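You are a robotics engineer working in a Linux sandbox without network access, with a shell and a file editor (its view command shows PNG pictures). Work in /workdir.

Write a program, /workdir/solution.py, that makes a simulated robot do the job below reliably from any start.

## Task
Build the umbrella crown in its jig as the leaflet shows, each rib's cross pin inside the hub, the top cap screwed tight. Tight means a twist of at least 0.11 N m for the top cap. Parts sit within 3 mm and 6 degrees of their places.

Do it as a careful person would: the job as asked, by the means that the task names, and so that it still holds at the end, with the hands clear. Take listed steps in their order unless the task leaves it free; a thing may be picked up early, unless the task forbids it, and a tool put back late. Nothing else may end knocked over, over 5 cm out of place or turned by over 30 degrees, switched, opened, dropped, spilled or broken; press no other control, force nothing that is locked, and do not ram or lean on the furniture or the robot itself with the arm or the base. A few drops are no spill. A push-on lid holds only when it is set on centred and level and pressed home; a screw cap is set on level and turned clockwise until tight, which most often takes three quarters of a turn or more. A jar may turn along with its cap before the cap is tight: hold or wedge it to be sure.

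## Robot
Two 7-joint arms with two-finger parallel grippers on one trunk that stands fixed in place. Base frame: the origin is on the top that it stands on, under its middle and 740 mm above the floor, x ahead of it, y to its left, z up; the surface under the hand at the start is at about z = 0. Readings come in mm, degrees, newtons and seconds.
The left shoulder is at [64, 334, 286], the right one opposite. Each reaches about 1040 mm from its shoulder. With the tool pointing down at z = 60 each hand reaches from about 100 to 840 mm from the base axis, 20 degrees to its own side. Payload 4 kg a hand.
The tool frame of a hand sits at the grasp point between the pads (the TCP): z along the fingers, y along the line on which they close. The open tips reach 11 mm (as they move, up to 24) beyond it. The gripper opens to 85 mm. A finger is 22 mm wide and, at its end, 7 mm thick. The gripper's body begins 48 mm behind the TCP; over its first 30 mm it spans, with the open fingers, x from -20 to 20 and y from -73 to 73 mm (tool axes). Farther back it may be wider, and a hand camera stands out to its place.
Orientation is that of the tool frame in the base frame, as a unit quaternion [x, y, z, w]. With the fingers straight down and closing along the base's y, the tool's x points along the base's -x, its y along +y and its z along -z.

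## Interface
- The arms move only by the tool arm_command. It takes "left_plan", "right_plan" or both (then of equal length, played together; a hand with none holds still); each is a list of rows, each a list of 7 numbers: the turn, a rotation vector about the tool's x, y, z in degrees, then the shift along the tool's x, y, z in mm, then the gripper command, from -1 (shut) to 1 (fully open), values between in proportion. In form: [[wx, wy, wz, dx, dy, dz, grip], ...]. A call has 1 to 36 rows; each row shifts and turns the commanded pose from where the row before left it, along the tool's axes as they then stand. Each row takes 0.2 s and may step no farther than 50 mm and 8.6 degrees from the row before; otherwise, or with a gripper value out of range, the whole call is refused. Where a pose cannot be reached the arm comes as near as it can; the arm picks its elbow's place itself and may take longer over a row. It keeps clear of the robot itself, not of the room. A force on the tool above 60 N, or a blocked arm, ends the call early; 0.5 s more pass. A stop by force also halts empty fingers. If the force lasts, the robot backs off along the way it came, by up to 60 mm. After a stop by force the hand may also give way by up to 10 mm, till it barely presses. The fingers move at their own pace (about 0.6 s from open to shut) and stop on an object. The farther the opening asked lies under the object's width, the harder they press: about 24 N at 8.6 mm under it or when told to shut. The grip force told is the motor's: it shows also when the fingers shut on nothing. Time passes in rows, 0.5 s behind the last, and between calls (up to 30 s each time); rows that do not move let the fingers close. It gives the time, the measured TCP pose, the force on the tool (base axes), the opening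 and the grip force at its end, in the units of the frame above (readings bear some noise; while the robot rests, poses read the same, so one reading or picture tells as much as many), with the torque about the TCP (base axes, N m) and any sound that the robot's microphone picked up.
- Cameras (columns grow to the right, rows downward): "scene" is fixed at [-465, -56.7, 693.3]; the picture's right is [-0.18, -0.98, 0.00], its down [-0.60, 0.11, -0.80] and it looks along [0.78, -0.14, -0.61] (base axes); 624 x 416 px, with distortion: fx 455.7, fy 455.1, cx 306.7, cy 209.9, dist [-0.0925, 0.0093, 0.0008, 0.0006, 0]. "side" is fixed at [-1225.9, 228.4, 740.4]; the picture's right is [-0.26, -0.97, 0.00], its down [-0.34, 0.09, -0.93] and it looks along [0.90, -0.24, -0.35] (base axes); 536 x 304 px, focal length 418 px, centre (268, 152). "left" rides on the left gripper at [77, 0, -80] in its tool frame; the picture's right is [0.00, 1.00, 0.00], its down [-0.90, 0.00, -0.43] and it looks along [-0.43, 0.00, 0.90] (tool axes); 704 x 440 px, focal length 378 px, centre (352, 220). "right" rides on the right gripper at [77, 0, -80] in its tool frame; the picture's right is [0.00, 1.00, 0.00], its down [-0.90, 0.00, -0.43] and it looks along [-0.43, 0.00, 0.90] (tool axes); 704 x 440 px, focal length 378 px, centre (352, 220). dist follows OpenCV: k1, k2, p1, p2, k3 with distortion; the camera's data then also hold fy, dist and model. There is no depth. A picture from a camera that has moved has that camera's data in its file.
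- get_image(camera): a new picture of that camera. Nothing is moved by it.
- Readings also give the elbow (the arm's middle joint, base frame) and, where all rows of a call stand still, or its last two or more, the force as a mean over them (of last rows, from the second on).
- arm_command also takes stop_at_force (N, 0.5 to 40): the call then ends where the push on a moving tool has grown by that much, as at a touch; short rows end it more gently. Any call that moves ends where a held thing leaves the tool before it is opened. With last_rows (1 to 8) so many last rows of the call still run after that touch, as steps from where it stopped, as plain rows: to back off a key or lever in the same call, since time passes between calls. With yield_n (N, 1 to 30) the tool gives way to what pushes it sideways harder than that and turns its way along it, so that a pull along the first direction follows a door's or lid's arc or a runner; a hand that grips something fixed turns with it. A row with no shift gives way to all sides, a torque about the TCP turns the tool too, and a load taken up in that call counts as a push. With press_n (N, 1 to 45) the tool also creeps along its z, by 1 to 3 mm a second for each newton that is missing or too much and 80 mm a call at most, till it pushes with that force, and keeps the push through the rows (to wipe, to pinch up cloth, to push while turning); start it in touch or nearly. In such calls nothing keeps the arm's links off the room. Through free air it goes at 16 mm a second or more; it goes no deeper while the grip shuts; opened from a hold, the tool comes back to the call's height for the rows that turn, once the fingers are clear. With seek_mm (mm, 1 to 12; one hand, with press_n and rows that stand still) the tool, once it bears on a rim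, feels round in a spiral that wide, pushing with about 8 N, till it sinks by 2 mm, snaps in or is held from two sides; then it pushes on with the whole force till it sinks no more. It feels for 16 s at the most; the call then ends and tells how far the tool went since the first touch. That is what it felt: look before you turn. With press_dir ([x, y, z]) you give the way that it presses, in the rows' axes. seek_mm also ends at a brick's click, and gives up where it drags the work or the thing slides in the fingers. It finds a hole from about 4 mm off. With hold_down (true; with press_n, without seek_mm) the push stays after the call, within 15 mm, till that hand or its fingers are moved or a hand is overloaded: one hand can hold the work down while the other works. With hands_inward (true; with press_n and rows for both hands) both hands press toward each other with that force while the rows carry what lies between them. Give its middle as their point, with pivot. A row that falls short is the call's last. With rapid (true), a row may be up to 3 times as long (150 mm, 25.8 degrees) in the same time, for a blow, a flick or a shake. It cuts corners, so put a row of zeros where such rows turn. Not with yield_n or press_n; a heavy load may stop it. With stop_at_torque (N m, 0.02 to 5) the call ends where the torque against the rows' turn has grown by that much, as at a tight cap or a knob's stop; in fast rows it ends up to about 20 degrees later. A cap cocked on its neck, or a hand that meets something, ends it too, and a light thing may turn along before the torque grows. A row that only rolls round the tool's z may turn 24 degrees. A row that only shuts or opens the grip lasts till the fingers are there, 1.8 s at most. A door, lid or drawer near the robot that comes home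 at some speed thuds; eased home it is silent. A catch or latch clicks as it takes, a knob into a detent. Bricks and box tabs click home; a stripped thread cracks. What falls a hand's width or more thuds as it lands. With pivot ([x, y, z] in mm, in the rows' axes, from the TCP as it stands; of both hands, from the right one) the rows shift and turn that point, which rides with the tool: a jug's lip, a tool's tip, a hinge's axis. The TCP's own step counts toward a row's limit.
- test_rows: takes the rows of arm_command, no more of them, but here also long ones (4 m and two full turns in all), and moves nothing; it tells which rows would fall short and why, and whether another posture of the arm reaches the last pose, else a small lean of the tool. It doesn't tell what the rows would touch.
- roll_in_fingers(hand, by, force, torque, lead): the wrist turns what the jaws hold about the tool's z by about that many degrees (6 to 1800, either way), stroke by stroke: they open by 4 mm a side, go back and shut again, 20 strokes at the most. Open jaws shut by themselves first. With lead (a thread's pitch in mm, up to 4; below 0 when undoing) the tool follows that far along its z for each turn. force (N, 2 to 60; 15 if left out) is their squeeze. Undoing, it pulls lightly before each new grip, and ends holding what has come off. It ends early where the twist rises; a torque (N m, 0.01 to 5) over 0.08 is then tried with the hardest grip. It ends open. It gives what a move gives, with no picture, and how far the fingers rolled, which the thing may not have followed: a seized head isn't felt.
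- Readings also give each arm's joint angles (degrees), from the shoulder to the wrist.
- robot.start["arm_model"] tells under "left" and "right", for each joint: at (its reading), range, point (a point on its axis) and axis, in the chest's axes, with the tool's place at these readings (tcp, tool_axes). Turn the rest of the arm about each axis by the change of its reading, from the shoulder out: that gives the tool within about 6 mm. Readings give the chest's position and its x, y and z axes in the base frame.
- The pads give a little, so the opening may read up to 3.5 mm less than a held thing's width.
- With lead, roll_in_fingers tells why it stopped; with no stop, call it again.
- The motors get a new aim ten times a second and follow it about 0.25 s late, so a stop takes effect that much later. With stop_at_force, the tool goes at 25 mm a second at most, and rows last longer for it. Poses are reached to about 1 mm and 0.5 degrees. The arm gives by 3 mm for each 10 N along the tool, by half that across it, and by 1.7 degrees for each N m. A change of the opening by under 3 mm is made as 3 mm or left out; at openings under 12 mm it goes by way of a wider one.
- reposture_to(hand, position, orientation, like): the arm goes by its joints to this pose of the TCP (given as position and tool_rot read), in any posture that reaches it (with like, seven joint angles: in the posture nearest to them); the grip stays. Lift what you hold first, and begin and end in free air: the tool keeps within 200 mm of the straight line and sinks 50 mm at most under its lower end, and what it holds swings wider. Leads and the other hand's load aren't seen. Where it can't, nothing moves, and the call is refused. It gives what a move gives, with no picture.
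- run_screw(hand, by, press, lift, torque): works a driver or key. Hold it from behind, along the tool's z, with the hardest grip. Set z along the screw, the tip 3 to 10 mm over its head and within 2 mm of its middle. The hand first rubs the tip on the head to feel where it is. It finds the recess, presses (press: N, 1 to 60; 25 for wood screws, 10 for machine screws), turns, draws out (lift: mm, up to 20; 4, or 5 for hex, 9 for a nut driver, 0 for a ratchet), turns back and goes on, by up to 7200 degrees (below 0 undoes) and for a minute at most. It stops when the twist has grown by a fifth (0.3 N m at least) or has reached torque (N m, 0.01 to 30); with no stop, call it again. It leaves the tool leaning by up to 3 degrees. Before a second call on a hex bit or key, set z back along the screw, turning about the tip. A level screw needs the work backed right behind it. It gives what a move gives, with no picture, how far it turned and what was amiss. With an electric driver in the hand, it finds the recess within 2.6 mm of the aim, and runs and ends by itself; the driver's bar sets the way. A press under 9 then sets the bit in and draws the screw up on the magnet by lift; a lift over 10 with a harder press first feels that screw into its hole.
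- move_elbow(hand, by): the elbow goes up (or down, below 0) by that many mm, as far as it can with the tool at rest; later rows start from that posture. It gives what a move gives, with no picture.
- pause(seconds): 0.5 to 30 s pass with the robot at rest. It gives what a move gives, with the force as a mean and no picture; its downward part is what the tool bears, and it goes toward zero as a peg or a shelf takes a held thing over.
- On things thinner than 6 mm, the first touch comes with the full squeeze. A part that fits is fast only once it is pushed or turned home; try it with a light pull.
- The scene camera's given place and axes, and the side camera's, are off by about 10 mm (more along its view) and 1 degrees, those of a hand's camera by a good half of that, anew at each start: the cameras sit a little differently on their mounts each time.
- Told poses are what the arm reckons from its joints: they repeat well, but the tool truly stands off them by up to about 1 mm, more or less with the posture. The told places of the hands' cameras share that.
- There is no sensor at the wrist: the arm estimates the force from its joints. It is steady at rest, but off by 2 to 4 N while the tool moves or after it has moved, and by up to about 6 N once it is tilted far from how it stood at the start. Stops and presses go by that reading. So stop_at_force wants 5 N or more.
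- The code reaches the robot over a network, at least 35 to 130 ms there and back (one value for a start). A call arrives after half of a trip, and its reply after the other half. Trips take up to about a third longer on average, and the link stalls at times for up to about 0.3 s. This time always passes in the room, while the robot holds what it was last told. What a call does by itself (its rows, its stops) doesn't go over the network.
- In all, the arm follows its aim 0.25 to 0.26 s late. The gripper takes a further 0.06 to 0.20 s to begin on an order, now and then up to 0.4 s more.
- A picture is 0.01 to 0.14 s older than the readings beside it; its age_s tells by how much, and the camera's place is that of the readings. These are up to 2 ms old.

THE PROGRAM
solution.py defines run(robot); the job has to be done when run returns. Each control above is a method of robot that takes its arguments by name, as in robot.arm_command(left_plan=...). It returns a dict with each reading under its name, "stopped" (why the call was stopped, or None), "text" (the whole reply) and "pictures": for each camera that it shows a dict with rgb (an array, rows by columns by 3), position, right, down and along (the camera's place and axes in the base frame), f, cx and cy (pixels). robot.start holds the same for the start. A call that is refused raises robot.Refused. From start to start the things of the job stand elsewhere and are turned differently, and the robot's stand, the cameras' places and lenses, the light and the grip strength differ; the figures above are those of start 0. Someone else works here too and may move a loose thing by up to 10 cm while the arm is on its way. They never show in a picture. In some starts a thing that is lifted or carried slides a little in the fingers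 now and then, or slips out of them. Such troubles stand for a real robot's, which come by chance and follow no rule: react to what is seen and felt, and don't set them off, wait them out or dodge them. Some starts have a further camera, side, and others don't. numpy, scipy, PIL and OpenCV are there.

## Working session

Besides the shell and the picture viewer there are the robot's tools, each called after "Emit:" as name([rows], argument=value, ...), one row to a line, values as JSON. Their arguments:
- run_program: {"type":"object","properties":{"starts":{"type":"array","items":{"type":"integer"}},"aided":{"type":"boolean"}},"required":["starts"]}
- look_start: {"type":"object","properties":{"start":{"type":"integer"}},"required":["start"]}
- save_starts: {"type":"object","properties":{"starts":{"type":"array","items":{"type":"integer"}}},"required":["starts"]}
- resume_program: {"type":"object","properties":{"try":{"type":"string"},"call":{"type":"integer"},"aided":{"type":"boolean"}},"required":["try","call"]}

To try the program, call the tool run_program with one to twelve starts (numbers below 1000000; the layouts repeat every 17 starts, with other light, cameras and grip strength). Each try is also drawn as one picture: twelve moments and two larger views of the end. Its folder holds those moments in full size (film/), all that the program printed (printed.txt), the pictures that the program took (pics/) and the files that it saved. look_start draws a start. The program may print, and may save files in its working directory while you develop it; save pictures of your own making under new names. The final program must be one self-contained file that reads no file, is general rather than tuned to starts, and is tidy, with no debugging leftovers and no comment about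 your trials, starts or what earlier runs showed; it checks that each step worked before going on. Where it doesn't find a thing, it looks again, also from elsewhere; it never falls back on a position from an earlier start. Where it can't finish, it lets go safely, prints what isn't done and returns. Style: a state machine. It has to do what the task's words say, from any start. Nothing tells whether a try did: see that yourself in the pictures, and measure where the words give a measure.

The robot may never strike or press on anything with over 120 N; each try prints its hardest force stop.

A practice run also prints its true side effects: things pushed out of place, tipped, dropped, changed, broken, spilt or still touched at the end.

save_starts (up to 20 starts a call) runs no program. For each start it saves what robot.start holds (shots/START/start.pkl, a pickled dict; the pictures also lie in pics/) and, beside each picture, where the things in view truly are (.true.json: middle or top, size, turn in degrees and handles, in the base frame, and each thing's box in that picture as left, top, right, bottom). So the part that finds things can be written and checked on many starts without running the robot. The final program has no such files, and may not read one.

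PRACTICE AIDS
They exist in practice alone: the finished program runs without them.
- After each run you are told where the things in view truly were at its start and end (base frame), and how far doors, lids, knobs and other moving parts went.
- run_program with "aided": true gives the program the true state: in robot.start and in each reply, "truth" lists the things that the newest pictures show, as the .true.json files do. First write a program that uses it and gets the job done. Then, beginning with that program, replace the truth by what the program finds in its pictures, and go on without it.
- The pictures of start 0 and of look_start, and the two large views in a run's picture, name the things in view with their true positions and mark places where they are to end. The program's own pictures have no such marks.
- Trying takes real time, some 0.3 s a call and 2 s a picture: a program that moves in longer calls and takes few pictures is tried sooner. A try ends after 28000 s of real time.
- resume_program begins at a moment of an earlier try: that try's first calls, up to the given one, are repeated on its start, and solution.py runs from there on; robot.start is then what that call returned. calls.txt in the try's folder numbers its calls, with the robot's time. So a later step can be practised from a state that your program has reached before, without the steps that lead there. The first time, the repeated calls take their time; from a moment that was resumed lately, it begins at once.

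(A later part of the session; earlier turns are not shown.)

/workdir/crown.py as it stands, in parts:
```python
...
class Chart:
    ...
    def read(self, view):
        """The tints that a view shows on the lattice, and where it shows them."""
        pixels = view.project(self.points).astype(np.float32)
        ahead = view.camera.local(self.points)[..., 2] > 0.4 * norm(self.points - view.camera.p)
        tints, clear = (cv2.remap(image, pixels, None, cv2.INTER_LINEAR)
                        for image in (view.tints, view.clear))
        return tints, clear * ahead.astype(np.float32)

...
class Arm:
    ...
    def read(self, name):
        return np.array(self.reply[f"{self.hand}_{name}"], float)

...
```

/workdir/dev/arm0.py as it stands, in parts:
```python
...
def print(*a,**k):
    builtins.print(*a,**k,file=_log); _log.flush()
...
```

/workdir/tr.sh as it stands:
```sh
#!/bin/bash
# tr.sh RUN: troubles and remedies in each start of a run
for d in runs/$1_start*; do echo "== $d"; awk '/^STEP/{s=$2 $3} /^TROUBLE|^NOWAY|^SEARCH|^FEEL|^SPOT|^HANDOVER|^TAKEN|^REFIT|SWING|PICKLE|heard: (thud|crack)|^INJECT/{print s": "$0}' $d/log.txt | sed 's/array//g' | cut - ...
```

Emit:
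run_program(starts=[343,344,346,349,350,351,352,353,354,355,356])

```text
start 343: the program ran to its end; ended at 747 s after 356 calls; force stops 0; side effects: none; picture: runs/027_start343/film.png
truly, at the start (base frame, mm): umbrella shaft middle [173.0, 291.0, 65.0], turned -71.0 degrees; black runner middle [177.0, 487.0, 16.0], turned -39.0 degrees; buffer spring middle [369.0, 201.0, 10.0], turned 93.0 degrees; slotted hub middle [140.0, 45.0, 10.0], turned 180.0 degrees; brass lock plate middle [266.0, 314.0, 5.0], turned 125.0 degrees; red washer middle [374.0, 414.0, 3.0], turned 37.0 degrees; umbrella rib middle [382.0, -49.0, 15.0], turned -37.0 degrees; umbrella rib middle [364.0, -73.0, 15.0], turned -39.0 degrees; umbrella rib middle [346.0, -97.0, 15.0], turned -38.0 degrees; umbrella rib middle [327.0, -120.0, 15.0], turned -36.0 degrees; umbrella rib middle [309.0, -144.0, 15.0], turned -38.0 degrees; umbrella rib middle [291.0, -168.0, 15.0], turned -39.0 degrees; top cap middle [368.0, 32.0, 9.0], turned 37.0 degrees; crown leaflet middle [523.0, 239.0, 133.0], turned -91.0 degrees; rib rest middle [334.0, -106.0, 6.0], turned -128.0 degrees; shaft stand middle [173.0, 291.0, 13.0], turned -71.0 degrees
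truly, at the end (base frame, mm): umbrella shaft middle [230.0, 155.0, 71.0], turned -97.0 degrees; black runner middle [230.0, 155.0, 50.0], turned -95.0 degrees; buffer spring middle [230.0, 155.0, 76.0], turned 114.0 degrees; slotted hub middle [230.0, 155.0, 98.0], turned 146.0 degrees; brass lock plate middle [231.0, 155.0, 113.0], turned 120.0 degrees; red washer middle [230.0, 155.0, 121.0], turned 2.0 degrees; umbrella rib middle [285.0, 186.0, 106.0], turned 31.0 degrees; umbrella rib middle [231.0, 218.0, 106.0], turned 91.0 degrees; umbrella rib middle [176.0, 187.0, 106.0], turned 151.0 degrees; umbrella rib middle [175.0, 124.0, 106.0], turned -150.0 degrees; umbrella rib middle [284.0, 123.0, 106.0], turned -29.0 degrees; umbrella rib middle [229.0, 92.0, 106.0], turned -90.0 degrees; top cap middle [230.0, 155.0, 132.0], turned -1.0 degrees; shaft stand middle [173.0, 291.0, 13.0], turned -71.0 degrees; crown leaflet middle [523.0, 239.0, 133.0], turned -91.0 degrees; rib rest middle [334.0, -106.0, 6.0], turned -128.0 degrees
The crown is built.

start 344: the program ran to its end; ended at 771 s after 387 calls; force stops 0; side effects: none; picture: runs/027_start344/film.png
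truly, at the start (base frame, mm): umbrella shaft middle [281.0, 287.0, 65.0], turned -86.0 degrees; black runner middle [339.0, 516.0, 16.0], turned -177.0 degrees; buffer spring middle [357.0, 300.0, 10.0], turned 93.0 degrees; slotted hub middle [178.0, 180.0, 10.0], turned 55.0 degrees; brass lock plate middle [415.0, 264.0, 5.0], turned -26.0 degrees; red washer middle [143.0, 504.0, 3.0], turned 95.0 degrees; umbrella rib middle [308.0, -115.0, 15.0], turned -26.0 degrees; umbrella rib middle [294.0, -142.0, 15.0], turned -28.0 degrees; umbrella rib middle [281.0, -168.0, 15.0], turned -27.0 degrees; umbrella rib middle [267.0, -195.0, 15.0], turned -26.0 degrees; umbrella rib middle [253.0, -221.0, 15.0], turned -27.0 degrees; umbrella rib middle [239.0, -248.0, 15.0], turned -28.0 degrees; top cap middle [289.0, 395.0, 9.0], turned -153.0 degrees; crown leaflet middle [567.0, 28.0, 133.0], turned -88.0 degrees; rib rest middle [271.0, -180.0, 6.0], turned -117.0 degrees; shaft stand middle [281.0, 287.0, 13.0], turned -86.0 degrees
truly, at the end (base frame, mm): umbrella shaft middle [330.0, 105.0, 71.0], turned -97.0 degrees; black runner middle [330.0, 105.0, 50.0], turned 126.0 degrees; slotted hub middle [330.0, 105.0, 98.0], turned 26.0 degrees; brass lock plate middle [330.0, 105.0, 113.0], turned -27.0 degrees; umbrella rib middle [385.0, 136.0, 106.0], turned 31.0 degrees; umbrella rib middle [331.0, 168.0, 106.0], turned 91.0 degrees; umbrella rib middle [276.0, 137.0, 106.0], turned 151.0 degrees; umbrella rib middle [275.0, 74.0, 106.0], turned -149.0 degrees; umbrella rib middle [329.0, 43.0, 106.0], turned -89.0 degrees; umbrella rib middle [384.0, 73.0, 106.0], turned -29.0 degrees; top cap middle [330.0, 105.0, 132.0], turned 123.0 degrees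; crown leaflet middle [567.0, 28.0, 133.0], turned -88.0 degrees; shaft stand middle [281.0, 287.0, 13.0], turned -86.0 degrees; rib rest middle [271.0, -180.0, 6.0], turned -117.0 degrees
truly, parts that move: white tip turns from 0 (shut) to 90 (open) degrees: -5 at the start, -5 to -5 on the way, -5 at the end
The crown is built.

start 346: the program ran to its end; ended at 888 s after 400 calls; force stops 0; side effects: none; picture: runs/027_start346/film.png
truly, at the start (base frame, mm): umbrella shaft middle [293.0, 407.0, 65.0], turned -125.0 degrees; black runner middle [414.0, 378.0, 16.0], turned -159.0 degrees; buffer spring middle [354.0, 339.0, 10.0], turned 27.0 degrees; slotted hub middle [418.0, 524.0, 10.0], turned -55.0 degrees; brass lock plate middle [524.0, 449.0, 5.0], turned -114.0 degrees; red washer middle [203.0, 354.0, 3.0], turned -109.0 degrees; umbrella rib middle [218.0, 20.0, 15.0], turned -14.0 degrees; umbrella rib middle [210.0, -9.0, 15.0], turned -16.0 degrees; umbrella rib middle [202.0, -38.0, 15.0], turned -15.0 degrees; umbrella rib middle [194.0, -67.0, 15.0], turned -14.0 degrees; umbrella rib middle [186.0, -96.0, 15.0], turned -15.0 degrees; umbrella rib middle [178.0, -125.0, 15.0], turned -16.0 degrees; top cap middle [394.0, 457.0, 9.0], turned -12.0 degrees; crown leaflet middle [612.0, 135.0, 133.0], turned -85.0 degrees; shaft stand middle [293.0, 407.0, 13.0], turned -125.0 degrees; rib rest middle [194.0, -52.0, 6.0], turned -105.0 degrees
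truly, at the end (base frame, mm): umbrella shaft middle [330.0, 155.0, 71.0], turned 143.0 degrees; black runner middle [330.0, 155.0, 50.0], turned -172.0 degrees; slotted hub middle [330.0, 155.0, 98.0], turned -94.0 degrees; brass lock plate middle [331.0, 155.0, 113.0], turned -129.0 degrees; red washer middle [330.0, 155.0, 121.0], turned -113.0 degrees; umbrella rib middle [385.0, 186.0, 106.0], turned 30.0 degrees; umbrella rib middle [331.0, 218.0, 106.0], turned 91.0 degrees; umbrella rib middle [276.0, 187.0, 106.0], turned 151.0 degrees; umbrella rib middle [329.0, 92.0, 106.0], turned -89.0 degrees; umbrella rib middle [384.0, 123.0, 106.0], turned -29.0 degrees; umbrella rib middle [275.0, 124.0, 106.0], turned -149.0 degrees; top cap middle [330.0, 155.0, 132.0], turned -84.0 degrees; crown leaflet middle [612.0, 135.0, 133.0], turned -85.0 degrees; rib rest middle [194.0, -52.0, 6.0], turned -105.0 degrees; shaft stand middle [293.0, 407.0, 13.0], turned -125.0 degrees
truly, parts that move: white tip turns from 0 (shut) to 90 (open) degrees: -5 at the start, -5 to -5 on the way, -5 at the end
The crown is built.

start 349: the program ran to its end; ended at 852 s after 390 calls; force stops 0; side effects: none; picture: runs/027_start349/film.png
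truly, at the start (base frame, mm): umbrella shaft middle [291.0, 297.0, 65.0], turned -124.0 degrees; black runner middle [210.0, 391.0, 16.0], turned -103.0 degrees; buffer spring middle [373.0, 455.0, 10.0], turned 134.0 degrees; slotted hub middle [196.0, 170.0, 10.0], turned -29.0 degrees; brass lock plate middle [455.0, 133.0, 5.0], turned 145.0 degrees; red washer middle [350.0, 543.0, 3.0], turned -74.0 degrees; umbrella rib middle [277.0, -67.0, 15.0], turned 31.0 degrees; umbrella rib middle [292.0, -93.0, 15.0], turned 29.0 degrees; umbrella rib middle [307.0, -119.0, 15.0], turned 30.0 degrees; umbrella rib middle [322.0, -145.0, 15.0], turned 32.0 degrees; umbrella rib middle [337.0, -171.0, 15.0], turned 30.0 degrees; umbrella rib middle [352.0, -197.0, 15.0], turned 29.0 degrees; top cap middle [207.0, 308.0, 9.0], turned 50.0 degrees; crown leaflet middle [617.0, 74.0, 133.0], turned -86.0 degrees; shaft stand middle [291.0, 297.0, 13.0], turned -124.0 degrees; rib rest middle [311.0, -134.0, 6.0], turned -60.0 degrees
truly, at the end (base frame, mm): umbrella shaft middle [330.0, 105.0, 71.0], turned -157.0 degrees; black runner middle [330.0, 105.0, 50.0], turned -15.0 degrees; buffer spring middle [330.0, 105.0, 76.0], turned 96.0 degrees; slotted hub middle [330.0, 105.0, 98.0], turned -34.0 degrees; brass lock plate middle [330.0, 105.0, 113.0], turned 5.0 degrees; red washer middle [330.0, 105.0, 121.0], turned -124.0 degrees; umbrella rib middle [384.0, 136.0, 106.0], turned 31.0 degrees; umbrella rib middle [331.0, 168.0, 106.0], turned 91.0 degrees; umbrella rib middle [276.0, 137.0, 106.0], turned 151.0 degrees; umbrella rib middle [384.0, 73.0, 106.0], turned -29.0 degrees; umbrella rib middle [275.0, 74.0, 106.0], turned -150.0 degrees; umbrella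 rib middle [329.0, 42.0, 106.0], turned -89.0 degrees; top cap middle [330.0, 105.0, 132.0], turned 18.0 degrees; shaft stand middle [291.0, 297.0, 13.0], turned -124.0 degrees; crown leaflet middle [617.0, 74.0, 133.0], turned -86.0 degrees; rib rest middle [311.0, -134.0, 6.0], turned -60.0 degrees
The crown is built.

start 350: the program ran to its end; ended at 719 s after 360 calls; force stops 0; side effects: none; picture: runs/027_start350/film.png
truly, at the start (base frame, mm): umbrella shaft middle [266.0, 317.0, 65.0], turned -124.0 degrees; black runner middle [421.0, 508.0, 16.0], turned -153.0 degrees; buffer spring middle [93.0, 406.0, 10.0], turned -75.0 degrees; slotted hub middle [375.0, 208.0, 10.0], turned 115.0 degrees; brass lock plate middle [177.0, 332.0, 5.0], turned 137.0 degrees; red washer middle [511.0, 382.0, 3.0], turned -137.0 degrees; umbrella rib middle [330.0, -71.0, 15.0], turned -23.0 degrees; umbrella rib middle [318.0, -98.0, 15.0], turned -25.0 degrees; umbrella rib middle [305.0, -126.0, 15.0], turned -24.0 degrees; umbrella rib middle [293.0, -153.0, 15.0], turned -23.0 degrees; umbrella rib middle [281.0, -180.0, 15.0], turned -24.0 degrees; umbrella rib middle [268.0, -208.0, 15.0], turned -25.0 degrees; top cap middle [350.0, 386.0, 9.0], turned -20.0 degrees; crown leaflet middle [550.0, 117.0, 133.0], turned -92.0 degrees; rib rest middle [296.0, -138.0, 6.0], turned -114.0 degrees; white tip middle [461.0, 759.0, 15.0], turned to -5.0 degrees (shut 0.0, open 90.0)
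truly, at the end (base frame, mm): umbrella shaft middle [280.0, 105.0, 71.0], turned -157.0 degrees; black runner middle [280.0, 105.0, 50.0], turned 161.0 degrees; buffer spring middle [280.0, 105.0, 76.0], turned -175.0 degrees; slotted hub middle [280.0, 105.0, 98.0], turned 86.0 degrees; brass lock plate middle [280.0, 105.0, 113.0], turned 106.0 degrees; umbrella rib middle [335.0, 136.0, 106.0], turned 31.0 degrees; umbrella rib middle [281.0, 168.0, 106.0], turned 90.0 degrees; umbrella rib middle [334.0, 73.0, 106.0], turned -29.0 degrees; umbrella rib middle [279.0, 42.0, 106.0], turned -89.0 degrees; umbrella rib middle [225.0, 74.0, 106.0], turned -150.0 degrees; umbrella rib middle [226.0, 137.0, 106.0], turned 150.0 degrees; top cap middle [280.0, 105.0, 132.0], turned -95.0 degrees; crown leaflet middle [550.0, 117.0, 133.0], turned -92.0 degrees; shaft stand middle [266.0, 317.0, 13.0], turned -124.0 degrees; rib rest middle [296.0, -138.0, 6.0], turned -114.0 degrees
truly, parts that move: white tip turns from 0 (shut) to 90 (open) degrees: -5 at the start, -5 to -5 on the way, -5 at the end; white tip turns from 0 (shut) to 90 (open) degrees: -5 at the start, -5 to -5 on the way, -5 at the end; white tip turns from 0 (shut) to 90 (open) degrees: 8 at the start, 8 to 8 on the way, 8 at the end
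The crown is built.

start 351: the program ran to its end; ended at 2126 s after 757 calls; force stops 0; side effects: none; picture: runs/027_start351/film.png
truly, at the start (base frame, mm): umbrella shaft middle [284.0, 324.0, 65.0], turned -111.0 degrees; black runner middle [180.0, 267.0, 16.0], turned -141.0 degrees; buffer spring middle [162.0, 462.0, 10.0], turned -23.0 degrees; slotted hub middle [238.0, 18.0, 10.0], turned 33.0 degrees; brass lock plate middle [347.0, 251.0, 5.0], turned -30.0 degrees; red washer middle [112.0, 202.0, 3.0], turned -53.0 degrees; umbrella rib middle [207.0, -66.0, 15.0], turned -26.0 degrees; umbrella rib middle [193.0, -93.0, 15.0], turned -28.0 degrees; umbrella rib middle [180.0, -119.0, 15.0], turned -27.0 degrees; umbrella rib middle [166.0, -146.0, 15.0], turned -25.0 degrees; umbrella rib middle [153.0, -173.0, 15.0], turned -27.0 degrees; umbrella rib middle [139.0, -200.0, 15.0], turned -28.0 degrees; top cap middle [370.0, 472.0, 9.0], turned 161.0 degrees; crown leaflet middle [520.0, 128.0, 133.0], turned -91.0 degrees; shaft stand middle [284.0, 324.0, 13.0], turned -111.0 degrees; rib rest middle [170.0, -131.0, 6.0], turned -117.0 degrees
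truly, at the end (base frame, mm): umbrella shaft middle [230.0, 155.0, 71.0], turned -90.0 degrees; black runner middle [230.0, 155.0, 50.0], turned 173.0 degrees; buffer spring middle [230.0, 155.0, 76.0], turned -77.0 degrees; slotted hub middle [230.0, 155.0, 98.0], turned 31.0 degrees; brass lock plate middle [231.0, 155.0, 113.0], turned -30.0 degrees; red washer middle [115.0, 199.0, 3.0], turned -48.0 degrees; umbrella rib middle [285.0, 187.0, 106.0], turned 30.0 degrees; umbrella rib middle [230.0, 91.0, 106.0], turned -90.0 degrees; umbrella rib middle [230.0, 219.0, 106.0], turned 90.0 degrees; umbrella rib middle [175.0, 186.0, 106.0], turned 150.0 degrees; umbrella rib middle [175.0, 124.0, 106.0], turned -150.0 degrees; umbrella rib middle [285.0, 123.0, 106.0], turned -30.0 degrees; top cap middle [370.0, 472.0, 9.0], turned 161.0 degrees; shaft stand middle [284.0, 324.0, 13.0], turned -111.0 degrees; rib rest middle [170.0, -131.0, 6.0], turned -117.0 degrees
Not done: washer, cap

start 352: the program ran to its end; ended at 723 s after 344 calls; force stops 0; side effects: none; picture: runs/027_start352/film.png
truly, at the start (base frame, mm): umbrella shaft middle [359.0, 249.0, 65.0], turned -111.0 degrees; black runner middle [293.0, 235.0, 16.0], turned 69.0 degrees; buffer spring middle [260.0, 304.0, 10.0], turned -104.0 degrees; slotted hub middle [235.0, 1.0, 10.0], turned 34.0 degrees; brass lock plate middle [438.0, 238.0, 5.0], turned -68.0 degrees; red washer middle [88.0, 87.0, 3.0], turned 7.0 degrees; umbrella rib middle [280.0, -86.0, 15.0], turned -19.0 degrees; umbrella rib middle [270.0, -115.0, 15.0], turned -21.0 degrees; umbrella rib middle [260.0, -143.0, 15.0], turned -20.0 degrees; umbrella rib middle [250.0, -171.0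, 15.0], turned -18.0 degrees; umbrella rib middle [239.0, -199.0, 15.0], turned -20.0 degrees; umbrella rib middle [229.0, -228.0, 15.0], turned -21.0 degrees; top cap middle [324.0, 423.0, 9.0], turned 124.0 degrees; crown leaflet middle [604.0, 133.0, 133.0], turned -85.0 degrees; rib rest middle [251.0, -156.0, 6.0], turned -110.0 degrees; shaft stand middle [359.0, 249.0, 13.0], turned -111.0 degrees
truly, at the end (base frame, mm): umbrella shaft middle [330.0, 105.0, 71.0], turned -97.0 degrees; black runner middle [330.0, 105.0, 50.0], turned 67.0 degrees; slotted hub middle [330.0, 105.0, 98.0], turned 26.0 degrees; brass lock plate middle [330.0, 106.0, 113.0], turned -73.0 degrees; umbrella rib middle [385.0, 136.0, 106.0], turned 30.0 degrees; umbrella rib middle [384.0, 73.0, 106.0], turned -29.0 degrees; umbrella rib middle [276.0, 137.0, 106.0], turned 151.0 degrees; umbrella rib middle [331.0, 168.0, 106.0], turned 91.0 degrees; umbrella rib middle [275.0, 74.0, 106.0], turned -149.0 degrees; umbrella rib middle [329.0, 43.0, 106.0], turned -89.0 degrees; top cap middle [330.0, 105.0, 132.0], turned 56.0 degrees; shaft stand middle [359.0, 249.0, 13.0], turned -111.0 degrees; crown leaflet middle [604.0, 133.0, 133.0], turned -85.0 degrees; rib rest middle [251.0, -156.0, 6.0], turned -110.0 degrees
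The crown is built.

start 353: the program ran to its end; ended at 1111 s after 469 calls; force stops 0; side effects: none; picture: runs/027_start353/film.png
truly, at the start (base frame, mm): umbrella shaft middle [302.0, 253.0, 65.0], turned -112.0 degrees; black runner middle [407.0, 218.0, 16.0], turned -124.0 degrees; buffer spring middle [127.0, 420.0, 10.0], turned -116.0 degrees; slotted hub middle [283.0, 448.0, 10.0], turned -131.0 degrees; brass lock plate middle [175.0, 170.0, 5.0], turned -82.0 degrees; red washer middle [258.0, 342.0, 3.0], turned 120.0 degrees; umbrella rib middle [260.0, -67.0, 15.0], turned 10.0 degrees; umbrella rib middle [265.0, -97.0, 15.0], turned 8.0 degrees; umbrella rib middle [270.0, -126.0, 15.0], turned 9.0 degrees; umbrella rib middle [275.0, -156.0, 15.0], turned 11.0 degrees; umbrella rib middle [280.0, -186.0, 15.0], turned 9.0 degrees; umbrella rib middle [284.0, -215.0, 15.0], turned 8.0 degrees; top cap middle [408.0, 276.0, 9.0], turned -17.0 degrees; crown leaflet middle [577.0, 96.0, 133.0], turned -96.0 degrees; white tip middle [511.0, 759.0, 15.0], turned to -5.0 degrees (shut 0.0, open 90.0); bare stem middle [396.0, 766.0, 15.0], turned -3.0 degrees
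truly, at the end (base frame, mm): umbrella shaft middle [330.0, 105.0, 71.0], turned -97.0 degrees; black runner middle [330.0, 105.0, 50.0], turned -123.0 degrees; buffer spring middle [330.0, 105.0, 76.0], turned 157.0 degrees; slotted hub middle [330.0, 105.0, 98.0], turned -154.0 degrees; brass lock plate middle [330.0, 105.0, 113.0], turned -85.0 degrees; umbrella rib middle [385.0, 136.0, 106.0], turned 30.0 degrees; umbrella rib middle [331.0, 168.0, 106.0], turned 90.0 degrees; umbrella rib middle [384.0, 73.0, 106.0], turned -29.0 degrees; umbrella rib middle [329.0, 42.0, 106.0], turned -89.0 degrees; umbrella rib middle [275.0, 74.0, 106.0], turned -149.0 degrees; umbrella rib middle [276.0, 137.0, 106.0], turned 150.0 degrees; top cap middle [330.0, 105.0, 132.0], turned -58.0 degrees; shaft stand middle [302.0, 253.0, 13.0], turned -112.0 degrees; crown leaflet middle [577.0, 96.0, 133.0], turned -96.0 degrees; rib rest middle [269.0, -142.0, 6.0], turned -81.0 degrees
truly, parts that move: white tip turns from 0 (shut) to 90 (open) degrees: -5 at the start, -5 to -5 on the way, -5 at the end
The crown is built.

start 354: the program ran to its end; ended at 1358 s after 598 calls; force stops 0; side effects: none; picture: runs/027_start354/film.png
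truly, at the start (base frame, mm): umbrella shaft middle [421.0, 341.0, 65.0], turned -109.0 degrees; black runner middle [451.0, 215.0, 16.0], turned 173.0 degrees; buffer spring middle [384.0, 409.0, 10.0], turned 21.0 degrees; slotted hub middle [209.0, 141.0, 10.0], turned 156.0 degrees; brass lock plate middle [141.0, 535.0, 5.0], turned -73.0 degrees; red washer middle [321.0, 293.0, 3.0], turned 53.0 degrees; umbrella rib middle [153.0, -9.0, 15.0], turned 34.0 degrees; umbrella rib middle [170.0, -34.0, 15.0], turned 32.0 degrees; umbrella rib middle [186.0, -59.0, 15.0], turned 33.0 degrees; umbrella rib middle [202.0, -85.0, 15.0], turned 34.0 degrees; umbrella rib middle [218.0, -110.0, 15.0], turned 33.0 degrees; umbrella rib middle [235.0, -135.0, 15.0], turned 32.0 degrees; top cap middle [275.0, 341.0, 9.0], turned -80.0 degrees; white tip middle [510.0, 810.0, 15.0], turned to -5.0 degrees (shut 0.0, open 90.0); bare stem middle [396.0, 817.0, 15.0], turned -3.0 degrees; white tip middle [510.0, 852.0, 15.0], turned to 8.0 degrees (shut 0.0, open 90.0)
truly, at the end (base frame, mm): umbrella shaft middle [330.0, 155.0, 71.0], turned -90.0 degrees; black runner middle [330.0, 155.0, 50.0], turned 172.0 degrees; buffer spring middle [330.0, 155.0, 76.0], turned 5.0 degrees; slotted hub middle [330.0, 155.0, 98.0], turned 150.0 degrees; brass lock plate middle [49.0, 405.0, 5.0], turned -31.0 degrees; red washer middle [321.0, 293.0, 3.0], turned 53.0 degrees; umbrella rib middle [330.0, 91.0, 106.0], turned -90.0 degrees; umbrella rib middle [386.0, 188.0, 106.0], turned 30.0 degrees; umbrella rib middle [386.0, 123.0, 106.0], turned -30.0 degrees; umbrella rib middle [330.0, 219.0, 106.0], turned 90.0 degrees; umbrella rib middle [275.0, 188.0, 106.0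], turned 150.0 degrees; umbrella rib middle [274.0, 123.0, 106.0], turned -150.0 degrees; top cap middle [275.0, 341.0, 9.0], turned -80.0 degrees
truly, parts that move: white tip turns from 0 (shut) to 90 (open) degrees: -5 at the start, -5 to -5 on the way, -5 at the end; white tip turns from 0 (shut) to 90 (open) degrees: 8 at the start, 8 to 8 on the way, 8 at the end; white tip turns from 0 (shut) to 90 (open) degrees: -5 at the start, -5 to -5 on the way, -5 at the end; white tip turns from 0 (shut) to 90 (open) degrees: 3 at the start, 3 to 3 on the way, 3 at the end
No plate is found that a hand can grip.
Not done: plate, washer, cap

start 355: the program ran to its end; ended at 974 s after 431 calls; force stops 0; side effects: none; picture: runs/027_start355/film.png
truly, at the start (base frame, mm): umbrella shaft middle [297.0, 319.0, 65.0], turned -100.0 degrees; black runner middle [325.0, 398.0, 16.0], turned 63.0 degrees; buffer spring middle [421.0, 390.0, 10.0], turned 96.0 degrees; slotted hub middle [459.0, 6.0, 10.0], turned -145.0 degrees; brass lock plate middle [218.0, 529.0, 5.0], turned 121.0 degrees; red washer middle [268.0, 392.0, 3.0], turned -58.0 degrees; umbrella rib middle [222.0, 29.0, 15.0], turned -10.0 degrees; umbrella rib middle [216.0, -1.0, 15.0], turned -12.0 degrees; umbrella rib middle [210.0, -30.0, 15.0], turned -11.0 degrees; umbrella rib middle [204.0, -59.0, 15.0], turned -10.0 degrees; umbrella rib middle [198.0, -89.0, 15.0], turned -11.0 degrees; umbrella rib middle [192.0, -118.0, 15.0], turned -12.0 degrees; top cap middle [542.0, 421.0, 9.0], turned 119.0 degrees; crown leaflet middle [617.0, 74.0, 133.0], turned -91.0 degrees; rib rest middle [203.0, -44.0, 6.0], turned -101.0 degrees; white tip middle [510.0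, 810.0, 15.0], turned to -5.0 degrees (shut 0.0, open 90.0)
truly, at the end (base frame, mm): umbrella shaft middle [330.0, 155.0, 71.0], turned -96.0 degrees; black runner middle [330.0, 155.0, 50.0], turned 30.0 degrees; buffer spring middle [330.0, 155.0, 76.0], turned 84.0 degrees; slotted hub middle [330.0, 155.0, 98.0], turned -154.0 degrees; brass lock plate middle [330.0, 155.0, 113.0], turned 63.0 degrees; red washer middle [330.0, 155.0, 121.0], turned -92.0 degrees; umbrella rib middle [329.0, 92.0, 106.0], turned -90.0 degrees; umbrella rib middle [275.0, 124.0, 106.0], turned -150.0 degrees; umbrella rib middle [276.0, 187.0, 106.0], turned 151.0 degrees; umbrella rib middle [331.0, 218.0, 106.0], turned 91.0 degrees; umbrella rib middle [385.0, 186.0, 106.0], turned 31.0 degrees; umbrella rib middle [384.0, 123.0, 106.0], turned -29.0 degrees; top cap middle [330.0, 155.0, 132.0], turned 64.0 degrees; shaft stand middle [297.0, 319.0, 13.0], turned -100.0 degrees; crown leaflet middle [617.0, 74.0, 133.0], turned -91.0 degrees; rib rest middle [203.0, -44.0, 6.0], turned -101.0 degrees
truly, parts that move: white tip turns from 0 (shut) to 90 (open) degrees: -5 at the start, -5 to -5 on the way, -5 at the end
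The crown is built.

start 356: the program ran to its end; ended at 934 s after 441 calls; force stops 0; side effects: none; picture: runs/027_start356/film.png
truly, at the start (base frame, mm): umbrella shaft middle [303.0, 396.0, 65.0], turned -69.0 degrees; black runner middle [380.0, 422.0, 16.0], turned -151.0 degrees; buffer spring middle [435.0, 219.0, 10.0], turned -160.0 degrees; slotted hub middle [55.0, 207.0, 10.0], turned -8.0 degrees; brass lock plate middle [337.0, 323.0, 5.0], turned 104.0 degrees; red washer middle [233.0, 423.0, 3.0], turned 51.0 degrees; umbrella rib middle [325.0, -29.0, 15.0], turned -33.0 degrees; umbrella rib middle [308.0, -53.0, 15.0], turned -35.0 degrees; umbrella rib middle [291.0, -78.0, 15.0], turned -34.0 degrees; umbrella rib middle [274.0, -103.0, 15.0], turned -33.0 degrees; umbrella rib middle [257.0, -128.0, 15.0], turned -34.0 degrees; umbrella rib middle [240.0, -153.0, 15.0], turned -35.0 degrees; top cap middle [197.0, 482.0, 9.0], turned -40.0 degrees; crown leaflet middle [605.0, 158.0, 133.0], turned -86.0 degrees; rib rest middle [279.0, -89.0, 6.0], turned -124.0 degrees; shaft stand middle [303.0, 396.0, 13.0], turned -69.0 degrees
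truly, at the end (base frame, mm): umbrella shaft middle [330.0, 155.0, 71.0], turned -97.0 degrees; black runner middle [330.0, 155.0, 50.0], turned -165.0 degrees; slotted hub middle [330.0, 155.0, 98.0], turned 25.0 degrees; brass lock plate middle [330.0, 156.0, 113.0], turned 90.0 degrees; red washer middle [330.0, 155.0, 121.0], turned 15.0 degrees; umbrella rib middle [329.0, 92.0, 106.0], turned -89.0 degrees; umbrella rib middle [385.0, 186.0, 106.0], turned 31.0 degrees; umbrella rib middle [331.0, 218.0, 106.0], turned 91.0 degrees; umbrella rib middle [384.0, 123.0, 106.0], turned -29.0 degrees; umbrella rib middle [275.0, 124.0, 106.0], turned -149.0 degrees; umbrella rib middle [276.0, 187.0, 106.0], turned 151.0 degrees; top cap middle [330.0, 155.0, 132.0], turned -144.0 degrees; crown leaflet middle [605.0, 158.0, 133.0], turned -86.0 degrees; shaft stand middle [303.0, 396.0, 13.0], turned -69.0 degrees; rib rest middle [279.0, -89.0, 6.0], turned -124.0 degrees
The crown is built.
```

```bash
cd /workdir; ./tr.sh 027 150 | awk '/^==/{n=0} {n++; if(n<=14) print}'
```

```text
== runs/027_start343
runner0: SPOT [339.88 305.22   0.  ] [342.51 305.92  47.6 ] 12 [  1.  20.   0. 120.  -4.  51. -13.]
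== runs/027_start344
washer0: SPOT [300.07 455.28   0.  ] [298.71 452.93  27.1 ] 12 [-34.  21.   0. 125.  -7.  45. -21.]
cap0: SPOT [360.07 365.28   0.  ] [361.53 367.8   29.7 ] 12 [-16.  22.   0. 121. -12.  46. -35.]
== runs/027_start346
shaft0: REFIT [-5.36  0.06 10.44] [ 0.   -7.27  0.  ] 0.723121318505637
shaft0: FEEL centre 1 [-0.54  0.27 13.22] None
shaft0: FEEL seek 2 [ 1.68 -0.89 11.62] None
shaft0: FEEL spin 5 [ 0.75 -1.43 11.42] None
shaft0: FEEL spin -5 [-0.32 -1.47 11.02] None
shaft0: FEEL seek 4 [ -7.37   6.68 -14.3 ] stopped in row 2 (left hand): it sank and bears again, or is held from two sides; the commanded pose is now
shaft0: TROUBLE the shaft is not seen in its place
shaft0: SEARCH [330.19 155.63   0.  ] [([276.6, 193.4, 16.5], 90, 0.76, 0.66), ([272.0, 108.0, 16.5], 90, 0.74, 0.53), ([179.8, -6.3, 58.6], 39, 0.54,
shaft0: HANDOVER [361.41  10.21 162.32] [ 25.  21.   0. 132. -88.  31. 149.] [356.88 -41.59 191.05] [  11.    5.    0.  131.  -58.   45. -145.]
shaft0: TAKEN 8.8 [-0.5 -2.4  1.1]
shaft0: REFIT [-2.84 -0.05  6.54] [-0.   -4.55  0.  ] 0.6296126029164496
== runs/027_start349
runner0: SPOT [240.22 244.91   0.  ] [242.61 246.29  47.4 ] 12 [ 69.  56.   0.  49.  -7.  85. -37.]
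plate0: SPOT [480.22  34.91   0.  ] [480.61  33.44  31.1 ] 24 [  43.   53.    0.   63.   13.   85. -151.]
== runs/027_start350
spring0: SPOT [339.49 274.59   0.  ] [346.61 270.49  32.6 ] 36 [ 19.  39.   0. 101.   7.  76.   8.]
plate0: SPOT [339.49 274.59   0.  ] [345.75 278.19  31.1 ] 36 [ -5.  37.   0. 105. -15.  72. -15.]
== runs/027_start351
runner0: SPOT [330.05 395.35   0.  ] [339.48 400.79  47.4 ] 44 [-21.  43.   0.  95.  -6.  86.  -6.]
spring0: TROUBLE the fingers missed the spring
spring0: SEARCH [161.9  463.95   0.  ] [([160.9, 402.7, -0.3], 0, 0.5, 0.73)]
spring0: SPOT [330.05 395.35   0.  ] [335.25 396.77  33.5 ] 24 [-14.  30.   0. 111.  -0.  63.  -1.]
washer0: TROUBLE there is no room to grip the washer
washer0: SEARCH [112.25 202.72   0.  ] [([111.8, 202.5, 0.0], 0, 0.75, 0.86)]
washer0: TROUBLE there is no room to grip the washer
washer0: SEARCH [111.7 202.6   0. ] [([111.8, 202.6, 0.0], 0, 0.76, 0.85)]
washer0: TROUBLE the right arm stopped: it fell short of its aim
washer0: TROUBLE there is no room to grip the washer
washer0: SEARCH [111.69 202.66   0.  ] [([111.7, 202.6, 0.0], 0, 0.78, 0.87)]
washer0: TROUBLE there is no room to grip the washer
washer0: SEARCH [111.45 202.58   0.  ] [([111.8, 202.4, 0.0], 0, 0.74, 0.87)]
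== runs/027_start352
== runs/027_start353
spring0: SPOT [339.28 334.67   0.  ] [347.43 336.86  33.2 ] 36 [ -7.  39.   0. 101.  -5.  76.  -5.]
spring0: TROUBLE the spring is not where it was seen
spring0: SEARCH [339.64 334.5    0.  ] [([261.4, 300.7, -0.3], 0, 0.45, 0.79), ([272.9, 199.9, 7.0], 90, 0.22, 0.18)]
spring0: NOWAY there is no free way for the hand
spring0: NOWAY there is no free way for the hand
spring0: TROUBLE there is no free way for the hand
spring0: SEARCH [329.28 104.67   0.  ] [([293.4, -54.8, 20.8], 89, 0.37, 0.56), ([280.6, 183.6, 8.3], 69, 0.4, 0.36), ([420.7, 107.5, 11.2], 69, 0.45,
spring0: SEARCH [303.22 -52.88   0.  ] [([433.0, 118.8, 19.0], 90, 0.31, 0.34), ([227.7, -106.1, -0.3], 0, 0.24, 0.41), ([317.8, -212.7, 7.0], 90, 0.2
spring0: SEARCH [339.28 534.67   0.  ] []
spring0: SEARCH [519.28 424.67   0.  ] []
spring0: NOWAY there is no free way for the hand
spring0: NOWAY there is no free way for the hand
spring0: SEARCH [139.28 314.67   0.  ] [([261.9, 301.4, -0.3], 0, 0.38, 0.75), ([281.8, 182.1, 7.0], 90, 0.31, 0.22), ([-30.6, 417.0, 7.0], 90, 0.0, 0
== runs/027_start354
hub0: SPOT [159.89 184.92   0.  ] [157.21 184.92  34.7 ] 12 [ 86.  39.   0.  88.  15.  54. -95.]
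plate0: SPOT [189.89 244.92   0.  ] [182.07 237.06  29.9 ] 44 [  94.   38.    0.  112.  -85.  -32. -135.]
plate0: NOWAY there is no free way for the hand
plate0:    SWING REFUSED [  75.   42.    1.   51.  -28.   51. -139.] [329.89 154.92 360.  ] [61. 35.  0. 47. -0. 97.  0.] it found no way there; nothi
plate0: NOWAY it found no way there; nothing moved
plate0: TROUBLE it found no way there; nothing moved
plate0: SPOT [189.89 244.92   0.  ] [182.07 237.06  29.9 ] 44 [  94.   38.    0.  112.  -85.  -32. -135.]
plate0: NOWAY there is no free way for the hand
plate0:    SWING REFUSED [  75.   42.    1.   51.  -28.   51. -139.] [329.89 154.92 300.  ] [61. 35.  0. 59. -0. 86.  0.] it found no way there; nothi
plate0: NOWAY it found no way there; nothing moved
plate0: TROUBLE it found no way there; nothing moved
plate0: SPOT [189.89 244.92   0.  ] [182.07 237.06  29.9 ] 44 [  94.   38.    0.  112.  -85.  -32. -135.]
plate0: NOWAY there is no free way for the hand
== runs/027_start355
runner0: REFIT [ 0.6   0.07 -2.24] [ 0.    1.44 -0.  ] 0.6793825671692525
runner0: SPOT [360.31 334.97   0.  ] [359.73 335.92  43.35] 2 [  -3.   15.    0.  128.   -2.   37. -100.]
spring0: SEARCH [255.38 204.56   0.  ] [([405.1, 365.9, 35.4], 18, 0.83, 0.68), ([292.0, 56.6, 7.2], 65, 0.38, 0.31), ([272.6, 249.6, 7.0], 90, 0.38, 
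spring0: SEARCH [403.57 363.26   0.  ] [([421.4, 389.6, -0.3], 0, 0.63, 0.81), ([283.1, 234.8, 19.0], 90, 0.36, 0.16)]
spring0: TROUBLE the spring is not where it was seen
spring0: SEARCH [421.52 389.8   -0.  ] [([442.0, 327.2, -0.3], 0, 0.5, 0.8), ([284.5, 234.2, 7.0], 90, 0.32, 0.18)]
rib1: TROUBLE the left arm stopped: stopped in row 3 (left hand): the held thing left the tool; the commanded pose is now the measured one
rib1: SEARCH [204.61 -59.62   0.  ] [([203.6, -60.4, 11.9], 0, 0.84, 0.78), ([203.6, -60.4, 11.9], 0, 0.84, 0.78), ([203.6, -60.5, 11.9], 0, 0.84, 0.7
washer0: SPOT [360.31 334.97   0.  ] [358.35 333.02  26.3 ] 12 [ -8.  23.   0. 121. -10.  46. -29.]
== runs/027_start356
shaft0: REFIT [ 1.29  0.32 -3.66] [0. 1. 0.] 0.7669682883183448
spring0: TROUBLE the spring is not where it was seen
spring0: SEARCH [434.07 219.39   0.  ] [([436.2, 220.0, 12.6], 12, 0.4, 0.75), ([283.0, 239.8, 19.0], 90, 0.34, 0.42), ([273.3, 240.7, 7.0], 90, 0.3, 
spring0: TROUBLE the fingers missed the spring
spring0: SEARCH [436.17 220.     0.  ] [([434.5, 219.2, -0.3], 0, 0.41, 0.77), ([272.0, 237.4, 7.0], 90, 0.29, 0.44), ([282.6, 239.8, 19.0], 90, 0.26,
spring0: SPOT [450.19 305.59   0.  ] [450.22 314.2   32.5 ] 36 [-23.  35.   0. 109. -39.  58. 141.]
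hub0: SPOT [180.19  65.59   0.  ] [181.14  62.02  34.9 ] 24 [ 68.  31.   0. 109.   3.  64.   5.]
washer0: SPOT [390.19 335.59   0.  ] [387.85 334.23  27.1 ] 12 [ -6.  26.   0. 114.  -6.  50. -20.]
cap0: SPOT [300.19 485.59   0.  ] [301.51 487.89  29.8 ] 12 [-38.  22.   0. 121.  -6.  48. -17.]
```

```bash
cd /workdir && sed -n '/^STEP shaft/,/^SEARCH/p' runs/027_start346/log.txt | cut -c1-170 | sed -n 14,52p; python3 - <<'E'
import pickle,cv2,numpy as np
d='runs/027_start346/'
import re
L=open(d+'log.txt').read()
print(re.findall(r'\[v(\d+)\].*\n(?:INHAND|   \. .*\n   > route)',L)[:6])
E
```

```text
NEAR [-0.02  0.21  0.  ] -0.1 0.82
   > grasp call 44
   . l t132.9 aim [285.47 423.63 151.71] y-65 t12 err [-0.37 -0.03 -0.31] F[-0.6  2.3  1.3] g25.6 q[-30   8   9 134 -19  42 -62]  
   . l t136.0 aim [290.57 412.51  94.15] y-65 t12 err [-0.17 -0.21  0.45] F[-0.2  1.8  1.8] g25.6 q[-31  17   5 140 -29  28 -53]  
   . l t137.3 aim [290.57 412.51  94.15] y-65 t12 err [ 0.23 -0.31  0.25] F[-0.5  2.3  1.8] g8.8 q[-31  17   5 140 -29  28 -53]  
GRIP 8.8 [ 0.23 -0.31  0.25]
   [v014] left [290.8 412.2  94.4]
   . l t138.6 aim [290.57 412.51 124.15] y-65 t12 err [-0.17 -0.41 -0.05] F[-0.1  1.   0. ] g8.8 q[-28  12   8 138 -23  35 -59]  
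   > route call 49
   > carry call 49
PLACE [330.18 160.57 100.4 ] -90 [-14.  -1.   0. 125. -14.  59. -69.] 0
   . l t139.6 aim [290.57 412.51 160.  ] y-65 t12 err [ 0.43  0.09 -0.2 ] F[ 0.1  1.2 -0.9] g8.8 q[-27   6   9 134 -18  44 -65]  
   . l t141.1 aim [305.63 323.74 226.4 ] y-90 t12 err [-0.53 -0.14  0.2 ] F[-0.7  1.9 -0.1] g8.8 q[-15  -1  -1 126 -14  59 -69]  
   . l t142.0 aim [305.63 323.74 226.4 ] y-90 t12 err [-0.53  0.06  0.2 ] F[-0.6  1.9  0. ] g8.8 q[-15  -1  -1 126 -14  59 -69]  
   [v015] left [305.1 323.8 226.6]
INHAND -10
REFIT [-5.36  0.06 10.44] [ 0.   -7.27  0.  ] 0.723121318505637
   > seat call 53
   . l t144.1 aim [330.13 155.54 236.28] y-90 t5 err [-0.03 -0.24  0.52] F[-0.7  2.3  0.8] g8.8 q[   8    6  -22  115   -2   57 -119]  
   . l t146.0 aim [330.13 155.54 144.28] y-90 t5 err [ 0.17 -0.14  0.02] F[0.6 0.9 0.5] g8.8 q[  12   16  -20  125    2   38 -123]  
   . l t147.8 aim [330.13 155.54 100.28] y-90 t5 err [ 0.37 -0.14 22.12] F[ 0.5 -0.6  1.8] g8.8 q[  13   19  -19  126    4   33 -124] stopped in row 6 (left hand): the fo
SEAT shaft [ 0.23 -0.33 12.12] stopped in row 6 (left hand): the force on the tool changed by as much as was asked; the commanded pose now lies on the row's line, as far 
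   . l t148.8 aim [329.9  155.87 123.4 ] y-90 t5 err [0.1  0.13 0.1 ] F[-0.1  0.8  0.4] g8.8 q[  13   19  -19  126    3   34 -124]  
FEEL centre 1 [-0.54  0.27 13.22] None
   . l t149.8 aim [329.9  155.87 100.28] y-90 t5 err [ 0.3   0.03 22.12] F[-0.5  0.7  1.6] g8.8 q[  13   19  -19  126    3   33 -124] stopped in row 2 (left hand): the fo
SEAT shaft [-0.07  0.17 12.12] stopped in row 2 (left hand): the force on the tool changed by as much as was asked; the commanded pose now lies on the row's line, as far 
   . l t166.9 aim [329.9  155.87 122.4 ] y-90 t5 err [ 1.4  -1.17 -0.5 ] F[0.4 1.6 7.5] g8.8 q[  16   19  -16  127    2   33 -123]  the left tool went since the first tou
FEEL seek 2 [ 1.68 -0.89 11.62] None
   . l t167.9 aim [331.3  154.7  100.28] y-89 t5 err [-0.3   0.   21.52] F[1.1 1.4 1.6] g8.8 q[  16   19  -16  127    2   32 -123] stopped in row 2 (left hand): the force
SEAT shaft [ 1.26 -1.31 11.52] stopped in row 2 (left hand): the force on the tool changed by as much as was asked; the commanded pose now lies on the row's line, as far 
   . l t169.1 aim [331.31 154.65 121.8 ] y-85 t5 err [-0.51 -0.35 -0.1 ] F[-0.2  1.1  5. ] g8.8 q[  17   18  -14  127    1   32 -126]  
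FEEL spin 5 [ 0.75 -1.43 11.42] None
   . l t170.1 aim [330.8  154.3  100.28] y-85 t5 err [-1.    0.1  21.02] F[0.1 0.3 2.2] g8.8 q[  17   18  -14  127    1   32 -127] stopped in row 3 (left hand): the force
SEAT shaft [-0.53 -1.06 11.02] stopped in row 3 (left hand): the force on the tool changed by as much as was asked; the commanded pose now lies on the row's line, as far 
   . l t171.4 aim [330.82 154.32 121.3 ] y-95 t5 err [-0.92 -0.32  0.  ] F[-0.8  1.1  6.2] g8.8 q[  15   19  -17  126    2   34 -118]  
FEEL spin -5 [-0.32 -1.47 11.02] None
   . l t172.4 aim [329.9  154.   100.28] y-95 t5 err [ 0.3   0.   20.82] F[-0.5  0.2  1.9] g8.8 q[  15   19  -17  126    2   33 -118] stopped in row 2 (left hand): the fo
SEAT shaft [-0.17 -1.59 10.82] stopped in row 2 (left hand): the force on the tool changed by as much as was asked; the commanded pose now lies on the row's line, as far 
   . l t182.2 aim [329.9 154.  121.1] y-95 t5 err [ -6.    2.4 -25.3] F[-0.4  1.6  2.4] g8.8 q[  22   23  -12  127    6   31 -124] stopped in row 2 (left hand): it sank a
['014', '015', '026', '033', '038', '043']
```

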